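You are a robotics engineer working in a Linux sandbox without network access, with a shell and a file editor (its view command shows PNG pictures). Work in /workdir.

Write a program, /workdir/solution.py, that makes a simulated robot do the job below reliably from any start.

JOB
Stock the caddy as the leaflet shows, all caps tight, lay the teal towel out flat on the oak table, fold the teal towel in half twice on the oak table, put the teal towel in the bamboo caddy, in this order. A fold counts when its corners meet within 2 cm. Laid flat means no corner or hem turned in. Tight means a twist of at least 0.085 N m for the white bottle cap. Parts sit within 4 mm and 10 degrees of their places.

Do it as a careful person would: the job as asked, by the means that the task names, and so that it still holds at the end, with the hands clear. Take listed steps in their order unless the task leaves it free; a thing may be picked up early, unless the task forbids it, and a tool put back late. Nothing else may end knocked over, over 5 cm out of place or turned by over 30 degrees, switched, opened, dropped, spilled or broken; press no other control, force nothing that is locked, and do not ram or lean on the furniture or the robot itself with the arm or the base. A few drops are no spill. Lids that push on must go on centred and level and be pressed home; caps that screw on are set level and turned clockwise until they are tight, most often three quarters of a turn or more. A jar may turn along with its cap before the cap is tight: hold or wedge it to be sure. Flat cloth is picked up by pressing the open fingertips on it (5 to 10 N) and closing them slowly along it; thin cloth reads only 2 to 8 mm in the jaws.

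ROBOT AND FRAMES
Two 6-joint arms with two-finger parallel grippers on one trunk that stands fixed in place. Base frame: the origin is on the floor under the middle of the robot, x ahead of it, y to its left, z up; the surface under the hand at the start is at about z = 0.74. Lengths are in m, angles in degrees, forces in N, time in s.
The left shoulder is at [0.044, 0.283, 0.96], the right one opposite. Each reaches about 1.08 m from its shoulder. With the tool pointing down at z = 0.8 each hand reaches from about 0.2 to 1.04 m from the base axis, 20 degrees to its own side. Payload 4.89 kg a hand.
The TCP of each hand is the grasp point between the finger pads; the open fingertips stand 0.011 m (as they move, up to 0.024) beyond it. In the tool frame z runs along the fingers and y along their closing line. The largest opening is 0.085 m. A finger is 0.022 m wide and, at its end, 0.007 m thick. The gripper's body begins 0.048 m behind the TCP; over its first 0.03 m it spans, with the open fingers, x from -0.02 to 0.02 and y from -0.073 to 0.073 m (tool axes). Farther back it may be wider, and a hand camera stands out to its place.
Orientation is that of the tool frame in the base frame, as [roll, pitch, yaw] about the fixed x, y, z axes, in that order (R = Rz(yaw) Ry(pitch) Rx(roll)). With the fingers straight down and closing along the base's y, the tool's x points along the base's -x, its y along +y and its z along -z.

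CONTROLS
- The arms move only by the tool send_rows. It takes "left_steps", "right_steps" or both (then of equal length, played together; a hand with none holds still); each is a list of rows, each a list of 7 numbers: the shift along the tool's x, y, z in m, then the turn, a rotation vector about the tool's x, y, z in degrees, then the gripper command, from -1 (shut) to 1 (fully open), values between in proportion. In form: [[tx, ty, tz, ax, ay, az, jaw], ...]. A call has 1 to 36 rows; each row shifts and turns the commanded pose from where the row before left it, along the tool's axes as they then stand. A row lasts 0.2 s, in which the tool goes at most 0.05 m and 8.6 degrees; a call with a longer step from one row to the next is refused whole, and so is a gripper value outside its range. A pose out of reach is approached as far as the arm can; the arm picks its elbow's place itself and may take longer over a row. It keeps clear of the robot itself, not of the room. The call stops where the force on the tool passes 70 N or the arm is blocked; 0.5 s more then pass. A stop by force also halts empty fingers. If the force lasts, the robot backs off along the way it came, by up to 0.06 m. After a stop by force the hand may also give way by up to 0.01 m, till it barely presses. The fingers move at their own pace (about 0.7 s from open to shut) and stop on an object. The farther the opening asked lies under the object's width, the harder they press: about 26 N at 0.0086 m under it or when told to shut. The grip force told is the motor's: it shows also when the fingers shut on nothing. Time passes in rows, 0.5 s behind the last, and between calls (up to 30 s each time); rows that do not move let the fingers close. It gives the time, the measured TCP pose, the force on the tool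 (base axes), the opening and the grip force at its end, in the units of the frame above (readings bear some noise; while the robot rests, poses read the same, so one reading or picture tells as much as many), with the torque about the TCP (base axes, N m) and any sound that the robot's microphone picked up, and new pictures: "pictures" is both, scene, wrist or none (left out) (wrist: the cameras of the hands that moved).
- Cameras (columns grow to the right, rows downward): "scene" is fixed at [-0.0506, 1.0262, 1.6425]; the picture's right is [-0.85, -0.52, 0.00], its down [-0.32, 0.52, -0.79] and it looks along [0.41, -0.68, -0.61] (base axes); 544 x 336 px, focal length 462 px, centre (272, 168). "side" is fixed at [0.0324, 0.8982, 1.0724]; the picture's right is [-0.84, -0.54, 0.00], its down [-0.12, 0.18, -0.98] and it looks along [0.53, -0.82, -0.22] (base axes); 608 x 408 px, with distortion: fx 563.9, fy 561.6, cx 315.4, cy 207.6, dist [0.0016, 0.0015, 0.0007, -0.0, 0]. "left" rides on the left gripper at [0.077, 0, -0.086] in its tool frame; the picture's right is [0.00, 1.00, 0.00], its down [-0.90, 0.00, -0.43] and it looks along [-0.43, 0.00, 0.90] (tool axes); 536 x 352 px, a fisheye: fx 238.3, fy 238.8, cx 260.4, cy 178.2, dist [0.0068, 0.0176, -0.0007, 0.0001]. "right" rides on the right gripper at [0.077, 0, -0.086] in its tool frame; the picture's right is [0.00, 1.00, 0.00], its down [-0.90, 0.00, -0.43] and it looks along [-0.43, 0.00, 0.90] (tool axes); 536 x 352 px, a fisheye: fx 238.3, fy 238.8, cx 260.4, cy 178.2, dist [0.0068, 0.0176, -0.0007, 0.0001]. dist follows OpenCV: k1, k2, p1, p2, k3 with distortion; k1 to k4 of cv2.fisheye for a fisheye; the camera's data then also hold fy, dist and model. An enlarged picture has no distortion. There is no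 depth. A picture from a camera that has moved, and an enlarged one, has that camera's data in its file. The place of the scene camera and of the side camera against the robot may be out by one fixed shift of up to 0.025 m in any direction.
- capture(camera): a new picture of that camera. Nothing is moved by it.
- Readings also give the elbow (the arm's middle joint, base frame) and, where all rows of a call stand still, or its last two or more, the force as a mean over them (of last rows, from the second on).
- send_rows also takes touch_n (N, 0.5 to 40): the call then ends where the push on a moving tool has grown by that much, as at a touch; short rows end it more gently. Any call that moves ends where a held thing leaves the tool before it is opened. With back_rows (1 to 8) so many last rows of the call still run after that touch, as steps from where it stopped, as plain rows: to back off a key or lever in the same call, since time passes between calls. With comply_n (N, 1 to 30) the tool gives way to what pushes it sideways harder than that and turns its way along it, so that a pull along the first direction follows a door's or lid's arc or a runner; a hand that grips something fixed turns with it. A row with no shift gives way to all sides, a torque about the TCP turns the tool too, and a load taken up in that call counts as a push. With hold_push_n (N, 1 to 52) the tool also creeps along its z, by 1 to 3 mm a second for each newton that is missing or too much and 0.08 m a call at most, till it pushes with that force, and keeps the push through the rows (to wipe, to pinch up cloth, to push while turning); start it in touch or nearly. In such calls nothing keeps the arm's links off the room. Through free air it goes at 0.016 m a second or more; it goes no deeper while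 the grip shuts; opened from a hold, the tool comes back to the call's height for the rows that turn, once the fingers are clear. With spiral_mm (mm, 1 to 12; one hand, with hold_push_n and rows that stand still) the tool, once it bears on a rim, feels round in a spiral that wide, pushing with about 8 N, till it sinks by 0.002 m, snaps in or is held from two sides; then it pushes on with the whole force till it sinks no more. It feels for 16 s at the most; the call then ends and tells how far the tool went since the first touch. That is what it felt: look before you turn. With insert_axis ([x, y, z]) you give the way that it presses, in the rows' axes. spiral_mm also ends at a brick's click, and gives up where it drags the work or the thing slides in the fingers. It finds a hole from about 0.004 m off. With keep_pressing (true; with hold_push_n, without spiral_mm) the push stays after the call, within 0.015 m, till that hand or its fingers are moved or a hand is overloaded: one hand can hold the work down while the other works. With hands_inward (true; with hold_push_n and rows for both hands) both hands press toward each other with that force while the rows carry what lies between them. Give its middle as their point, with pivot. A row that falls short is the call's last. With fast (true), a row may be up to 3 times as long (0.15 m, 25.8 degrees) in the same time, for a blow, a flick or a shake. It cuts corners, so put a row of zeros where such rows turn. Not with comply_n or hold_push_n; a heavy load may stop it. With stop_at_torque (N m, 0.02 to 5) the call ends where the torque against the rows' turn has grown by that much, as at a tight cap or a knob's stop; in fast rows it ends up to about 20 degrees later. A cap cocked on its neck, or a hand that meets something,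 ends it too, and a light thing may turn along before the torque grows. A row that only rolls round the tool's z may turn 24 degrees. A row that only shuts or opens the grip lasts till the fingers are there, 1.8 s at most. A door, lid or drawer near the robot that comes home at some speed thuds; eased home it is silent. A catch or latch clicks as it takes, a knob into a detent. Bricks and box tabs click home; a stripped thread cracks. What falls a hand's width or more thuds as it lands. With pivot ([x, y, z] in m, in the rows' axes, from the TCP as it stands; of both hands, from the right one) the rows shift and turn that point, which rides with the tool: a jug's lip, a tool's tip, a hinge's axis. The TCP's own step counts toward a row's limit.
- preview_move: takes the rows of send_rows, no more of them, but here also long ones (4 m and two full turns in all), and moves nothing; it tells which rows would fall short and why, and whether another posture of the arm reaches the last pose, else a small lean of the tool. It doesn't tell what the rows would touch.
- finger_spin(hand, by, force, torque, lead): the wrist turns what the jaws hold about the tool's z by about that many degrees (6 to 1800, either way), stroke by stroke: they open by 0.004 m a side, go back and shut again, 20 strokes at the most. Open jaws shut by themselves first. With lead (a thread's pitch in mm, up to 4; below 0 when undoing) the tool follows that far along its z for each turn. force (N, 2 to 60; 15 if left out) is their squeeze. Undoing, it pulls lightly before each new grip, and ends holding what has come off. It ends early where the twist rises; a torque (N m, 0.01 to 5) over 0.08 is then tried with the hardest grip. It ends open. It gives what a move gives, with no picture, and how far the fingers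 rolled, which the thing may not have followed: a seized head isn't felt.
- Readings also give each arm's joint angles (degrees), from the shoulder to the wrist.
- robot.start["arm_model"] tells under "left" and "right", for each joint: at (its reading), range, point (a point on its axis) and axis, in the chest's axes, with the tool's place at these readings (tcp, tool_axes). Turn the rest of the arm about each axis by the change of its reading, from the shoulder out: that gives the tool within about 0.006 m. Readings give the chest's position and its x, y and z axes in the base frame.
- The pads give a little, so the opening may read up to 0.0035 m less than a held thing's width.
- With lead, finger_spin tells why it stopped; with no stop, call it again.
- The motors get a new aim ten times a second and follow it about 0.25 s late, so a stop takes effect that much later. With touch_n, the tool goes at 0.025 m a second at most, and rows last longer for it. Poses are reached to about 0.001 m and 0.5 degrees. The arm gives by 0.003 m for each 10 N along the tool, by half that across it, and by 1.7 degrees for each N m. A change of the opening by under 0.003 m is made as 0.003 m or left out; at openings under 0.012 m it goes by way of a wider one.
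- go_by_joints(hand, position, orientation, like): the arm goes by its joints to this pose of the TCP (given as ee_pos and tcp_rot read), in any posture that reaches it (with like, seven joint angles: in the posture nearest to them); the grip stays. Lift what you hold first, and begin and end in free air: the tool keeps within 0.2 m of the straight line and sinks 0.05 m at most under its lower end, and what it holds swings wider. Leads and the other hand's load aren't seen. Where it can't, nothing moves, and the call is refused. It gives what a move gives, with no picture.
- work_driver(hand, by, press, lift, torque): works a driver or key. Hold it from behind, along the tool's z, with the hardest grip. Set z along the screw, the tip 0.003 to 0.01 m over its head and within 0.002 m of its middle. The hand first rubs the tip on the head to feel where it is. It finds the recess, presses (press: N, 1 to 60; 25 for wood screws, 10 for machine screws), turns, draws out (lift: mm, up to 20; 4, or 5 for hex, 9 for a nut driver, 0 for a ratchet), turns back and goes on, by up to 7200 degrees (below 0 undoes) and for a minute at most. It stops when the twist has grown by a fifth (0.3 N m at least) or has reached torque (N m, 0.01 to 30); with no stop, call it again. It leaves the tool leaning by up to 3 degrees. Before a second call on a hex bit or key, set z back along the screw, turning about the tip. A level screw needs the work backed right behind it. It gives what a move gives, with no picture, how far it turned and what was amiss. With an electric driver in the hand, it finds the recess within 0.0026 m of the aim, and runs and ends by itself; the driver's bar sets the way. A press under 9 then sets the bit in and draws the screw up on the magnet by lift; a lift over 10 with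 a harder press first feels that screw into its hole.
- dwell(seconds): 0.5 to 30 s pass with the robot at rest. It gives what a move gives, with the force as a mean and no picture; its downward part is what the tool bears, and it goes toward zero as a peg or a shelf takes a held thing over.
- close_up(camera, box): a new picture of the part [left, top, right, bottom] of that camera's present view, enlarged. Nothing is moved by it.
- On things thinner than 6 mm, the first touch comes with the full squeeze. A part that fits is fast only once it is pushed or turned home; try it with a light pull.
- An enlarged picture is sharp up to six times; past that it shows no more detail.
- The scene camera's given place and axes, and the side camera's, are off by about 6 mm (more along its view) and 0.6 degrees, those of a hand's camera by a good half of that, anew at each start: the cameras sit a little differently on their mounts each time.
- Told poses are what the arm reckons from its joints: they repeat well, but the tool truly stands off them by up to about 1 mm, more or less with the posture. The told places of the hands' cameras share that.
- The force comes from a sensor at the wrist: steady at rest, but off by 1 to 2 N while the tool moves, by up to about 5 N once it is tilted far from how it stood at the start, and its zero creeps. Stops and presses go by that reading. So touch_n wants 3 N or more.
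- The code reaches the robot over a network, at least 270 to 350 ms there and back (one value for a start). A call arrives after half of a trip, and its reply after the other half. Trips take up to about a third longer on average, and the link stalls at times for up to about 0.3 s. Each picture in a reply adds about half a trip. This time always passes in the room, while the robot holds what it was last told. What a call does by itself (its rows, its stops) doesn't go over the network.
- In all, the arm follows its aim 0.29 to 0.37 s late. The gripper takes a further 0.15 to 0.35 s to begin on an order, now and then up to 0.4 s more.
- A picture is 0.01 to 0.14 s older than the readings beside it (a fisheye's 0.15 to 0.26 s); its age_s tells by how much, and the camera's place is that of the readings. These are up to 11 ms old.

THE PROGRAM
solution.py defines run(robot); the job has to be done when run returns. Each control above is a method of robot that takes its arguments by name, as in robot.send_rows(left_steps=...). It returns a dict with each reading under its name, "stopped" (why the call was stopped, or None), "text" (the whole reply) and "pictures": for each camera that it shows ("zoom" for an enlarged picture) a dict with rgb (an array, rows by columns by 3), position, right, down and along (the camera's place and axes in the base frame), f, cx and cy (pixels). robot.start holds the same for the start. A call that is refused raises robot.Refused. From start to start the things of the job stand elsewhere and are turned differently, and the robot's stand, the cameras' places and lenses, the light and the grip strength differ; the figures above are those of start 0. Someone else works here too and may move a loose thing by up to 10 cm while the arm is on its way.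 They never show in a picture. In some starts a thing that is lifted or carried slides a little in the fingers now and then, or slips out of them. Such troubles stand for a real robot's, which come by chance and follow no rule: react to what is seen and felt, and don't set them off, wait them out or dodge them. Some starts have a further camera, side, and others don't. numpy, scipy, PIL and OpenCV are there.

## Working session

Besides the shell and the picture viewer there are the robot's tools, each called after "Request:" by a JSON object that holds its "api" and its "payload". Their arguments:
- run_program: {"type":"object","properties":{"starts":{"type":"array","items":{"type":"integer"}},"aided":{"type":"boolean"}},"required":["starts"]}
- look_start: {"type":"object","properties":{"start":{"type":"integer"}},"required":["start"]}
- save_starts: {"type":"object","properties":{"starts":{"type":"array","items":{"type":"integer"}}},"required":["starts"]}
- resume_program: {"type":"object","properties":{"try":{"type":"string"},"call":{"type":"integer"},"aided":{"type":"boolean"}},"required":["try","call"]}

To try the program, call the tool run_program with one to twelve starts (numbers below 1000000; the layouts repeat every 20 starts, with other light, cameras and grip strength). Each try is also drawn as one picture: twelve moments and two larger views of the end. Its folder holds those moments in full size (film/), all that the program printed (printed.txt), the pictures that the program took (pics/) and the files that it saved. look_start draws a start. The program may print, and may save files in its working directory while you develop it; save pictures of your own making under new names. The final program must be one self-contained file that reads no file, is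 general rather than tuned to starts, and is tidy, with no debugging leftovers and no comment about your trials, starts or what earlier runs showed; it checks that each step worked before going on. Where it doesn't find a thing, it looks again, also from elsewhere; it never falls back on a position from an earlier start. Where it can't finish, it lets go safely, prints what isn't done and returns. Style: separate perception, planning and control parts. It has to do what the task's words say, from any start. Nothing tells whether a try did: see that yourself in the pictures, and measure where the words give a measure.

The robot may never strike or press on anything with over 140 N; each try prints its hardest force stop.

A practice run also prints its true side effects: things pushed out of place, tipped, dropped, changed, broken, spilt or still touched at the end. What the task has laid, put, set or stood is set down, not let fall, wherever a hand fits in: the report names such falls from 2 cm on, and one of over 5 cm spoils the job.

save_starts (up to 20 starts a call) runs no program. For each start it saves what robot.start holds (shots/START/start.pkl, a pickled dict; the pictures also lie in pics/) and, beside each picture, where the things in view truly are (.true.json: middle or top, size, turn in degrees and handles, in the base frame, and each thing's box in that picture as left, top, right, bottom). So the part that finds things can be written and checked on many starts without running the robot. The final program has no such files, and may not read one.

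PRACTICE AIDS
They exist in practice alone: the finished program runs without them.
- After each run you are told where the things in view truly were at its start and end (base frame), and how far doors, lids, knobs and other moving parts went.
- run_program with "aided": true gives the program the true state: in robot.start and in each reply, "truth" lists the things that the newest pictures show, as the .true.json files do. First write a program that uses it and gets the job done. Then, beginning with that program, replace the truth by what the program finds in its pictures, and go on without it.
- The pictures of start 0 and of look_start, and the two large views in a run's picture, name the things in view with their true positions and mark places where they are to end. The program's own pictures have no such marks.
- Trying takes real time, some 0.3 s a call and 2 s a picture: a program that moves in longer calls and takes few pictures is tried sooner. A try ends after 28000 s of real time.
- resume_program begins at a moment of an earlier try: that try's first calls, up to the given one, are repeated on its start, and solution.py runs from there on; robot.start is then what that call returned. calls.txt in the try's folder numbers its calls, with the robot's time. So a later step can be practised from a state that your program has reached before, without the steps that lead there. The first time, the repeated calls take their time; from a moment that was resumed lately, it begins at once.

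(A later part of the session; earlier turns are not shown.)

```bash
cd /workdir; ls; wc -l src/*
```

```text
an1.py
an2.py
build.sh
bx.py
d2.py
dd.py
dev
dl.py
e1.py
e10.py
e11.py
e12.py
e2.py
e3.py
e4.py
e5.py
e6.py
e7.py
e8.py
e9.py
ev.py
fe.py
fe2.py
fl.py
j1.py
l1.py
l2.py
l3.py
lg.sh
lib.py
log.txt
lv.py
mk.sh
mksc.py
mont.py
mounts.pkl
o01.png
o02.png
o03.png
o04.png
o05.png
o06.png
om.py
om2.py
om3.py
par.py
par2.py
pics
pv.py
runs
rv.sh
sc.py
sc2.py
sc3.py
scenes.pkl
shots
solution.py
solution_059.py
src
src_055
src_058
st.sh
start0
sv.py
t1.py
tr.py
tr2.py
v
vw.py
xv.sh
zs.py
   240 src/a_head.py
   205 src/b_see.py
   137 src/c_parts.py
   116 src/c_partz.py
    43 src/d_table.py
   133 src/e_towel.py
   190 src/f_plan.py
   254 src/g_towel.py
   128 src/h_ctrl.py
   498 src/i_stock.py
   285 src/j_towel.py
    30 src/k_run.py
  2259 total
```

```bash
cd /workdir; cat src/f_plan.py src/g_towel.py
```

```text
# ======================================================================================
# Planning: the parts
# ======================================================================================

SHOULDERS = {"left": np.array([0.06, 0.42]), "right": np.array([0.06, -0.42])}
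TRAVEL_Z = TABLE_Z + 0.17   # the empty hand clears everything on and in the caddy


@dataclass
class Scene:
    """What is known of the table. `feet` holds the parts that are not in the hand."""
    caddy: Caddy
    table: TableMap = None
    towel: np.ndarray = None
    first_views: list = None
    feet: dict = field(default_factory=dict)

    def others(self, *parts):
        return [(part, foot) for part, foot in self.feet.items() if part not in parts]

    def in_caddy(self, part):
        return part in self.feet and self.caddy.gap(self.feet[part][:2]) == 0

    def home(self, part):
        """Where the part's foot belongs."""
        body, seat = SEATS.get(part, (part, 0))
        return vec(self.caddy.pocket(body), CADDY_FLOOR_Z + seat)

    def is_taken(self, point):
        """Whether the point lies well within one of the parts."""
        return any(dist(point[:2], foot[:2]) < part.radius and point[2] < foot[2] + part.height - 0.009
                   for part, foot in self.others())

    def clearance(self, points, skip=()):
        """The least gap between the points and the things, all but the parts in `skip`."""
        xy, z = points[..., :2], points[..., 2]
        grid = self.table.grid
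        over_clutter = (z - grid.read(self.table.heights, xy)) / 3
        gaps = [np.hypot(self.caddy.gap(xy) + self.caddy.within_tray(xy), np.maximum(z - CADDY_TOP_Z, 0)),
                np.maximum(grid.read(self.table.thing_gap, xy), over_clutter)]
        for part, foot in self.others(*skip):
            aside = dist(xy, foot[:2]) - part.radius
            gaps.append(np.hypot(np.maximum(aside, 0), np.maximum(z - foot[2] - part.height, 0)))
        return np.min(gaps)


def hand_points(opening):
    """Points on the outside of the fingers, the gripper's body and the camera, in the tool's frame."""
    half, tip = opening / 2, tip_length(opening)
    knuckle = max(0.062, half + 0.031)
    sections = [(0.011, half + 0.008, tip), (0.011, half + 0.012, tip - 0.02), (0.013, half + 0.018, tip - 0.04),
                (0.02, knuckle, -0.048), (0.02, knuckle, -0.078), (0.02, 0.03, -0.05), (0.04, 0.04, -0.09),
                (0.05, 0.05, -0.14), (0.05, 0.05, -0.2), (0.06, 0.06, -0.29)]
    points = [(sx * x, sy * y, z) for x, y, z in sections for sx in (-1, 0, 1) for sy in (-1, 1)]
    points += [(x, y, -0.068) for x in (0.05, 0.075, 0.10) for y in (-0.025, 0, 0.025)]
    return np.array(points)


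def approach_opening(part):
    return min(part.grip_width + 0.024, 0.084)


def grasp_pose(part, foot, yaw, pitch):
    """The tool's pose whose pads meet the part where an upright hand's would."""
    axes = downward(yaw, pitch)
    pad = tip_length(part.grip_width) - 0.008
    lift = part.grip_height - pad + 0.008 * np.sin(np.radians(pitch))
    return foot + vec(0, 0, lift) - pad * axes[:, 2], axes


def grasp_options(scene, part, foot, pitch):
    """Yaws at which to take the part with this pitch, the roomiest and handiest first."""
    points = hand_points(approach_opening(part))
    handy = bearing(foot[:2] - SHOULDERS["left"]) if pitch else 0.0
    options = []
    for yaw in np.arange(-120, 121, 7.5):
        position, axes = grasp_pose(part, foot, yaw, pitch)
        room = scene.clearance(position + points @ axes.T, skip=(part,))
        if room > 0.002 and abs(wrap(yaw - handy)) <= (60 if pitch else 120):
            options.append((min(room, 0.022) - 0.006 * abs(wrap(yaw - handy)) / 90, yaw))
    return [yaw for _, yaw in sorted(options, reverse=True)]


def placing_yaw(scene, hold, foot, skip=()):
    """The yaw at which the hand has the most room to set the held part down there and let go."""
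    points = hand_points(hold.part.grip_width + 0.014)

    def merit(yaw):
        position, axes = hold.pose_for(foot, yaw)
        return min(scene.clearance(position + points @ axes.T, skip), 0.022) - 0.002 * abs(yaw) / 90

    yaws = wrap(scene.caddy.yaw + np.arange(0, 360, 90.0))
    return max(yaws[np.abs(yaws) < 125], key=merit)


def carrying_path(scene, hold, start, goal):
    """Poses that bring the held part from one pose to over another, rising only as things on the way demand."""
    cloud = np.vstack([hand_points(hold.part.grip_width), hold.points])
    stations = np.linspace(*(vec(position, yaw_of(axes), pitch_of(axes)) for position, axes in (start, goal)), 25)
    heights = []
    for x, y, _, yaw, pitch in stations:
        points = cloud @ downward(yaw, pitch).T + (x, y, 0)
        levels = TABLE_Z - points[:, 2].min() + np.arange(0.015, 0.141, 0.005)
        clear = (z for z in levels if scene.clearance(points + (0, 0, z - 0.008)) >= 0.0145)   # it may slide down
        heights.append(next(clear, levels[-1]))
    heights = np.maximum.accumulate(ndimage.maximum_filter1d(heights, 9))
    heights = np.maximum(heights, np.maximum(stations[:, 2], stations[0, 2]) + 0.015)
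    return [(vec(x, y, z), downward(yaw, pitch)) for (x, y, _, yaw, pitch), z in zip(stations[::4], heights[::4])]


def spare_place(scene, part, near, room=0.05):
    """A place on the table with this much room round it, within the left hand's reach, to set the part down."""
    grid = scene.table.grid
    gaps = [scene.table.thing_gap, scene.table.edge_gap + room - 0.05, scene.caddy.gap(grid.xy),
            dist(grid.xy, scene.towel) + room - 0.22]
    gaps += [dist(grid.xy, foot[:2]) - other.radius for other, foot in scene.others(part)]
    reach = dist(grid.xy, SHOULDERS["left"])
    merit = np.minimum(np.min(gaps, axis=0) - part.radius, room) - 0.05 * dist(grid.xy, near[:2])
    merit[(reach < 0.33) | (reach > 0.76) | (grid.xy[..., 0] < 0.36)] = -1
    return at_height(grid.xy.reshape(-1, 2)[merit.argmax()], TABLE_Z)


def jamming_path(caddy, position, axes, lean):
    """Poses that tip the gripped bottle toward the tray, over the rim of its foot, which slides back a little."""
    toward = -caddy.axes[0]
    rim = vec(position[:2] + BOTTLE.radius * toward, CADDY_FLOOR_Z)
    return [(rim + tip @ (position - rim) - vec(0.0022 * toward, 0), tip @ axes)
            for tip in (leaned(toward, lean / 2), leaned(toward, lean))]


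# ======================================================================================
# Planning: standing a fallen part up again
# ======================================================================================

PITCHES = (-40, 45)   # between these the camera stays off the table


def wrist_is_high(position, axes):
    """Whether the links of the left wrist stay over the tallest of the parts."""
    wrist = position - 0.242 * axes[:, 2]
    inward = vec(unit(SHOULDERS["left"] - wrist[:2]), 0)
    link = unit(vec(0, 0, inward @ axes[:, 2]) - axes[2, 2] * inward)
    return wrist[2] + 0.1 * min(link[2], 0) > TABLE_Z + 0.175


def circling_poses(scene, middle):
    """Poses from which the camera sees a place aslant, from several sides."""
    poses = [(vec(middle[:2] - 0.04 * heading(yaw), TRAVEL_Z), downward(yaw)) for yaw in (-125, -45, 45, 125)]
    return [(position, axes) for position, axes in poses
            if scene.clearance(position + hand_points(0.085) @ axes.T) > 0.01]


def righting_grasps(scene, part, lie):
    """Ways to take a fallen part across its middle, as (pose, hold, tilt with which it can then be set down).

    Those that stand it up at once come first; the others turn it by what they can.
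    """
    level = abs(lie.axis[2]) > 0.98
    yaws = np.arange(-150, 151, 15.0) if level else wrap(bearing(lie.axis) + vec(0, 180))
    options = []
    for yaw, pitch in itertools.product(yaws[np.abs(yaws) < 165], np.arange(-30, 46, 15)):
        axes = downward(yaw, pitch)
        upright = wrap(pitch - bearing(vec(lie.axis[2], lie.axis[:2] @ heading(yaw))))
        tilt = next(tilt for tilt in (0, 90, -90, 180) if PITCHES[0] - 8 < wrap(upright + tilt) < PITCHES[1] + 8)
        for depth in (0.010, 0.007, 0.004, 0.001):
            position = lie.middle + (depth - tip_length(part.grip_width)) * axes[:, 2]
            points = position + np.vstack([hand_points(part.grip_width + gap) for gap in (0, 0.008, 0.016)]) @ axes.T
            room, headroom = scene.clearance(points), scene.caddy.headroom(points)
            if room > 0.001 + abs(pitch) / 15000 and headroom > 0.001 and wrist_is_high(position, axes):
                foot = (lie.middle - position) @ axes - part.height / 2 * downward(0, upright)[2]
                merit = min(room, 0.012) + depth - (abs(pitch) + abs(yaw) / 10) / 9000 - abs(tilt) / 900
                options.append((merit, (position, axes), Hold(part, foot, upright), tilt))
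                break
    return [option[1:] for option in sorted(options, key=lambda option: -option[0])]


def setting_down_poses(scene, hold, tilt, spot):
    """Poses that set the held part down with this tilt, and leave room to take it again leaning, the best first."""
    pitch = np.clip(wrap(hold.pitch + tilt), *PITCHES)
    middle, options = hold.foot + hold.part.height / 2 * downward(0, hold.pitch)[2], []
    for yaw in np.arange(-157.5, 158, 15):
        axes, next_yaw = downward(yaw, pitch), wrap(yaw + 180 * (tilt < 0))
        position = vec(spot[:2] - (axes @ middle)[:2], TABLE_Z - (hold.points @ axes[2]).min())
        poses = [(position, axes)] + [(position, downward(next_yaw, PITCHES[1]))] * (tilt != 0)
        if abs(next_yaw) < 150 and all(wrist_is_high(*pose) for pose in poses):
            hand = hand_points(hold.part.grip_width + 0.016)
            room = min(scene.clearance(position + hand @ axes.T) for position, axes in poses)
            reach = min(reach_margin("left", *pose) for pose in poses)
            options.append((min(room, 0.03) + min(reach, 0.06) - abs(yaw) / 30000, poses[0]))
    return [pose for _, pose in sorted(options, key=lambda option: -option[0])]
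# ======================================================================================
# Planning: the towel
# ======================================================================================

SIDES = {"left": 1, "right": -1}
HEM_INSET, SIDE_INSET = 0.020, 0.022   # of a pinch from a corner's two hems
HEM_SPAN = TOWEL_SIDE - 2 * SIDE_INSET

# Ways of the fingertips that hold a hem: (distance along the way, height over the table). The sheet is
# tilted before it is lowered, so that its free hem trails behind instead of tucking under.
TRAIL = [(-0.05, 0.285), (-0.02, 0.268), (0.03, 0.258), (0.08, 0.235)]   # from where the free hem comes to lie
LAY_OUT = TRAIL + [(0.14, 0.185), (0.21, 0.11), (0.26, 0.05), (0.285, 0.014)]

# The first fold: the towel is lifted by its middle line and laid down doubled, the crease leading.
LAY_DOUBLED = [(-0.15, 0.15), (-0.13, 0.135), (-0.09, 0.12), (-0.05, 0.095), (-0.015, 0.055), (0.005, 0.025),
               (0.045, 0.02)]
# The second fold's outer layer falls short of its inner one. Turned jaws skew the first fold to share that out.
CREASE_TWIST = 15
END_INSET = 0.025            # of the second fold's pinch from the strip's end
LANDING = (0.049, 0.003)     # where that pinch is let go: short of the other end, and toward the open side
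# The second fold's arc: (share of the way, height of the fingertips, lean of the tool).
ARC_UP = [(0.06, 0.025, 0), (0.18, 0.055, 5), (0.38, 0.10, 20)]
ARC_DOWN = [(0.58, 0.115, 35), (0.8, 0.08, 50), (1.0, 0.03, 50)]
# The folded towel's way into the tray, with the second crease leading and the loose corners trailing:
# (distance still to go, height over the tray's floor, backward lean of the tool).
INTO_TRAY = [(0.085, 0.14, 0), (0.085, 0.095, 0), (0.05, 0.072, 5), (0.02, 0.055, 10), (0.005, 0.04, 10), (0, 0.022, 0)]


@dataclass
class Pinch:
    point: np.ndarray
    yaw: float
    opening: float = 0.04
    push: float = 6.0
    lean: float = 0.0   # along the closing line

    @property
    def axes(self):
        return leaned(heading(self.yaw + 90), self.lean) @ downward(self.yaw)


@dataclass
class Hem:
    """A stretch of the outline between two corners that looks like one of the towel's hems."""
    points: tuple    # where to pinch it: at its start and at its end, going anticlockwise
    normals: tuple   # outward, at those places
    doubt: float

    @property
    def outward(self):
        return left_of(unit(self.points[0] - self.points[1]))


def fingertips_at(xy, height, axes):
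    """The tool's pose whose shut fingertips stand at this place and height over the table."""
    return vec(xy, TABLE_Z + height) - tip_length(0) * axes[:, 2], axes


def reach_margin(hand, position, axes):
    """About how far the arm is from being stretched out in this pose."""
    wrist = position - 0.242 * axes[:, 2]
    outward = np.sqrt(max(dist(wrist[:2], SHOULDERS[hand]) ** 2 - 0.134 ** 2, 0)) - 0.1
    return 0.817 - np.hypot(outward, wrist[2] - 0.96)


def work_spot(scene):
    """The middle of the flat towel: clear of everything, and as near the robot and its middle as may be."""
    table, grid = scene.table, scene.table.grid
    side = round(TOWEL_SIDE / grid.cell) + 1
    parts = np.min([dist(grid.xy, foot[:2]) - part.radius for part, foot in scene.others()], axis=0)
    gaps = (table.thing_gap, 0.07, 1), (scene.caddy.gap(grid.xy), 0.07, 1), (parts, 0.14, 1), (table.edge_gap, 0.03, 2)
    x, y = np.moveaxis(grid.xy, -1, 0)
    merit = sum(weight * np.minimum(ndimage.minimum_filter(gap, side), enough) for gap, enough, weight in gaps)
    merit -= 0.4 * np.abs(x - 0.50) + 0.2 * np.abs(y + 0.1)
    merit[(y > 0) | (x < 0.49)] = -np.inf
    return grid.xy.reshape(-1, 2)[merit.argmax()]


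def corner_pinch(outline, corner, way):
    """Where to pinch a corner across the hem that leaves it this way round, and that hem's outward normal."""
    along = fitted_line(outline.stretch(corner.index, 0.006 * way, 0.05 * way))[1]
    outward = -way * left_of(along)
    return corner.point + SIDE_INSET * along - HEM_INSET * outward, outward


def find_hems(outline):
    bend, hems = np.abs(outline.turning(0, 0.02)), []
    for start, end in itertools.permutations(outline.corners, 2):
        steps = (end.index - start.index) % len(bend)
        length = steps * outline.spacing
        if dist(start.point, end.point) > 0.14 and length < 0.45:
            kink = max(0, bend[(start.index + np.arange(12, steps - 11)) % len(bend)].max() - 20) / 60
            better, worse = sorted((start.doubt, end.doubt))
            doubt = (max(0, 0.275 - length) / 0.1 + max(0, length - 0.31) / 0.05 + kink
                     + min(better, 1.2) + 0.7 * min(worse, 1.2))
            hems.append(Hem(*zip(corner_pinch(outline, start, 1), corner_pinch(outline, end, -1)), doubt))
    return hems


def has_room(scene, hand, pose, opening, room):
    """Whether the hand has this much room in this pose, and the reach to rise from there."""
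    position, axes = pose
    return (reach_margin(hand, position + vec(0, 0, 0.1), axes) > 0.01
            and scene.clearance(position + hand_points(opening) @ axes.T) > room)


def can_pinch(scene, hand, pinch):
    return (scene.table.grid.read(scene.table.edge_gap, pinch.point) > 0
            and has_room(scene, hand, fingertips_at(pinch.point, 0.0, pinch.axes), pinch.opening, 0.008))


def way_out(position, axes, back):
    """Poses that draw the fingers back out of the cloth, and then raise the hand upright."""
    clear = position - back * axes[:, 2]
    return [(clear, axes), (clear + vec(0, 0, 0.06), downward(yaw_of(axes)))]


def hem_pinches(hem, way):
    """Both hands' pinches for laying the towel with this hem ahead (way 1) or nearest (way -1).

    The hands are turned so that their cameras face away from one another.
    """
    swing = wrap(bearing(vec(way, 0)) - bearing(hem.outward))
    pinches = {}
    for hand, side in SIDES.items():
        end = int(side * way > 0)
        yaw = -90 * side - swing + np.clip(wrap(bearing(hem.normals[end]) - bearing(hem.outward)), -45, 45)
        pinches[hand] = Pinch(hem.points[end], np.clip(yaw, -160, 155))
    return pinches, swing


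def spreading_options(scene, outline, tried):
    """Hems that both hands can take, as (cost, pinches, way); places pinched in vain cost more."""
    options = []
    for hem, way in itertools.product(find_hems(outline), (-1, 1)):
        pinches, swing = hem_pinches(hem, way)
        if abs(swing) < 105 and all(can_pinch(scene, hand, pinch) for hand, pinch in pinches.items()):
            repeats = sum(dist(point, place) < 0.04 for point in hem.points for place in tried)
            options.append((hem.doubt + 0.4 * abs(swing) / 90 + 0.3 * repeats, pinches, way))
    return sorted(options, key=lambda option: option[0])


def pulling_options(scene, outline, direction, tried):
    """Corners by which the right hand can pull the towel this way, the foremost first."""
    options = []
    for corner, way in itertools.product(outline.corners, (-1, 1)):
        point, outward = corner_pinch(outline, corner, way)
        pinch = Pinch(point, wrap(bearing(outward) - 90 - 45, 180) + 45)
        if can_pinch(scene, "right", pinch):
            repeats = sum(dist(point, place) < 0.02 for place in tried)
            lead = (corner.point - outline.middle) @ direction
            options.append((min(corner.doubt, 1.2) - 12 * lead + 0.3 * abs(outward @ direction) + 0.7 * repeats, pinch))
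    return [pinch for _, pinch in sorted(options, key=lambda option: option[0])]


def hem_poses(middle, height, span, yaw=0.0):
    """Both hands' poses that hold a hem level about this middle; they lean outward where they must to reach."""
    for lean in range(0, 41, 5):
        poses = {hand: fingertips_at(middle + side * span / 2 * heading(yaw + 90), height,
                                     leaned(vec(-1, 0), lean) @ downward(yaw - 90 * side))
                 for hand, side in SIDES.items()}
        if all(reach_margin(hand, *pose) > 0.03 for hand, pose in poses.items()):
            break
    return poses


def hem_path(origin, way, stations, span):
    poses = [hem_poses(origin + vec(way * along, 0), height, span) for along, height in stations]
    return {hand: [pose[hand] for pose in poses] for hand in SIDES}


def crease_pinches(corners):
    """Both hands' pinches at the middles of the flat towel's left and right hems."""
    left, right = (corners[half].mean(0) for half in np.argsort(-corners[:, 1]).reshape(2, 2))
    along = unit(left - right)
    return {hand: Pinch(middle - side * SIDE_INSET * along, bearing(along) - 90 - 90 * side + CREASE_TWIST, 0.042, 8)
            for (hand, side), middle in zip(SIDES.items(), (left, right))}


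def doubling_path(place, span, lean):
    """Both hands' ways that lay the doubled towel down."""
    return {hand: [fingertips_at(place + vec(along, side * span / 2), height,
                                 leaned(vec(1, 0), lean) @ downward(-90 * side)) for along, height in LAY_DOUBLED]
            for hand, side in SIDES.items()}


def arc_path(start, end, stations):
    way = unit(end - start)
    return [fingertips_at(start + share * (end - start), height, leaned(way, lean) @ downward(bearing(way) - 90))
            for share, height, lean in stations]


def fold_way(box):
    """The direction in which the second fold goes."""
    return unit(box[0] + box[1] - box[2] - box[3])


def end_pinch(box, push):
    """How to take the strip's right end. The outer finger dips onto the table, so that it sweeps both layers in."""
    way = fold_way(box)
    return Pinch(box[2:].mean(0) + END_INSET * way, bearing(way) - 90, 0.054, push, lean=-6)


def landing(end, way):
    return end - LANDING[0] * way + LANDING[1] * left_of(way)


def folding_place(scene, spot):
    """Where to lay the doubled towel down, and how far the hands lean ahead for that.

    A strong lean keeps the upper layer from sliding out over the lower. The place is the nearest to the spot that
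    leaves reach and room for it, and for the second fold.
    """
    table, swept = scene.table, Grid((-0.14, -0.15), (0.06, 0.15), 0.05).xy

    def is_free(place):
        return (table.grid.read(np.minimum(table.thing_gap - 0.03, table.edge_gap), place + swept).min() > 0
                and scene.caddy.gap(place + swept).min() > 0.03)

    def can_fold(place, lean):
        ends = [(hand, poses[-1], 0.03) for hand, poses in doubling_path(place, HEM_SPAN, lean).items()]
        ends.append(("right", arc_path(place - (0.01, 0.125), place + (-0.01, 0.1), ARC_DOWN)[-1], 0.07))
        return all(has_room(scene, hand, pose, 0.03, 0.018)
                   for hand, end, back in ends for pose in [end] + way_out(*end, back))

    shifts = sorted(Grid((-0.07, -0.06), (0, 0.04), 0.01).xy.reshape(-1, 2), key=np.linalg.norm)
    options = itertools.product(range(45, 0, -5), filter(is_free, spot + shifts))
    return next(((place, lean) for lean, place in options if can_fold(place, lean)), (spot, 0))


def bundle_pinch(box, push):
    """How to take the twice folded towel: toward its second crease, closing along that fold's way."""
    way = fold_way(box)
    return Pinch(box[2:].mean(0) + 0.054 * way + 0.015 * left_of(way), bearing(way) - 90, 0.07, push)


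def tray_path(caddy):
    """Poses that lay the hanging bundle down in the tray, its open side away from the pockets."""
    end, back = caddy.place(TRAY[0] + vec(-0.015, -0.021)), caddy.axes[1]
    floor = CADDY_FLOOR_Z - TABLE_Z
    return [fingertips_at(end + to_go * back, floor + height, leaned(back, lean) @ downward(caddy.yaw))
            for to_go, height, lean in INTO_TRAY]


def rescue_pinch(scene, outline):
    """Where to take a towel that lies in or on the caddy: on level ground, in its middle, clear of the parts."""
    caddy = scene.caddy
    in_tray = np.abs((outline.inner - caddy.place(TRAY[0])) @ caddy.axes.T).max(1) < TRAY[1][0] - 0.04
    level = outline.inner[in_tray | (caddy.gap(outline.inner) > 0.04)]
    axes = downward(wrap(caddy.yaw, 180))
    for point in level[np.argsort(dist(level, outline.middle))]:
        if scene.clearance(fingertips_at(point, 0.04, axes)[0] + hand_points(0.05) @ axes.T) > 0.006:
            return Pinch(point, yaw_of(axes), 0.05, 14)
    raise Setback("the towel cannot be pinched where it lies")
```

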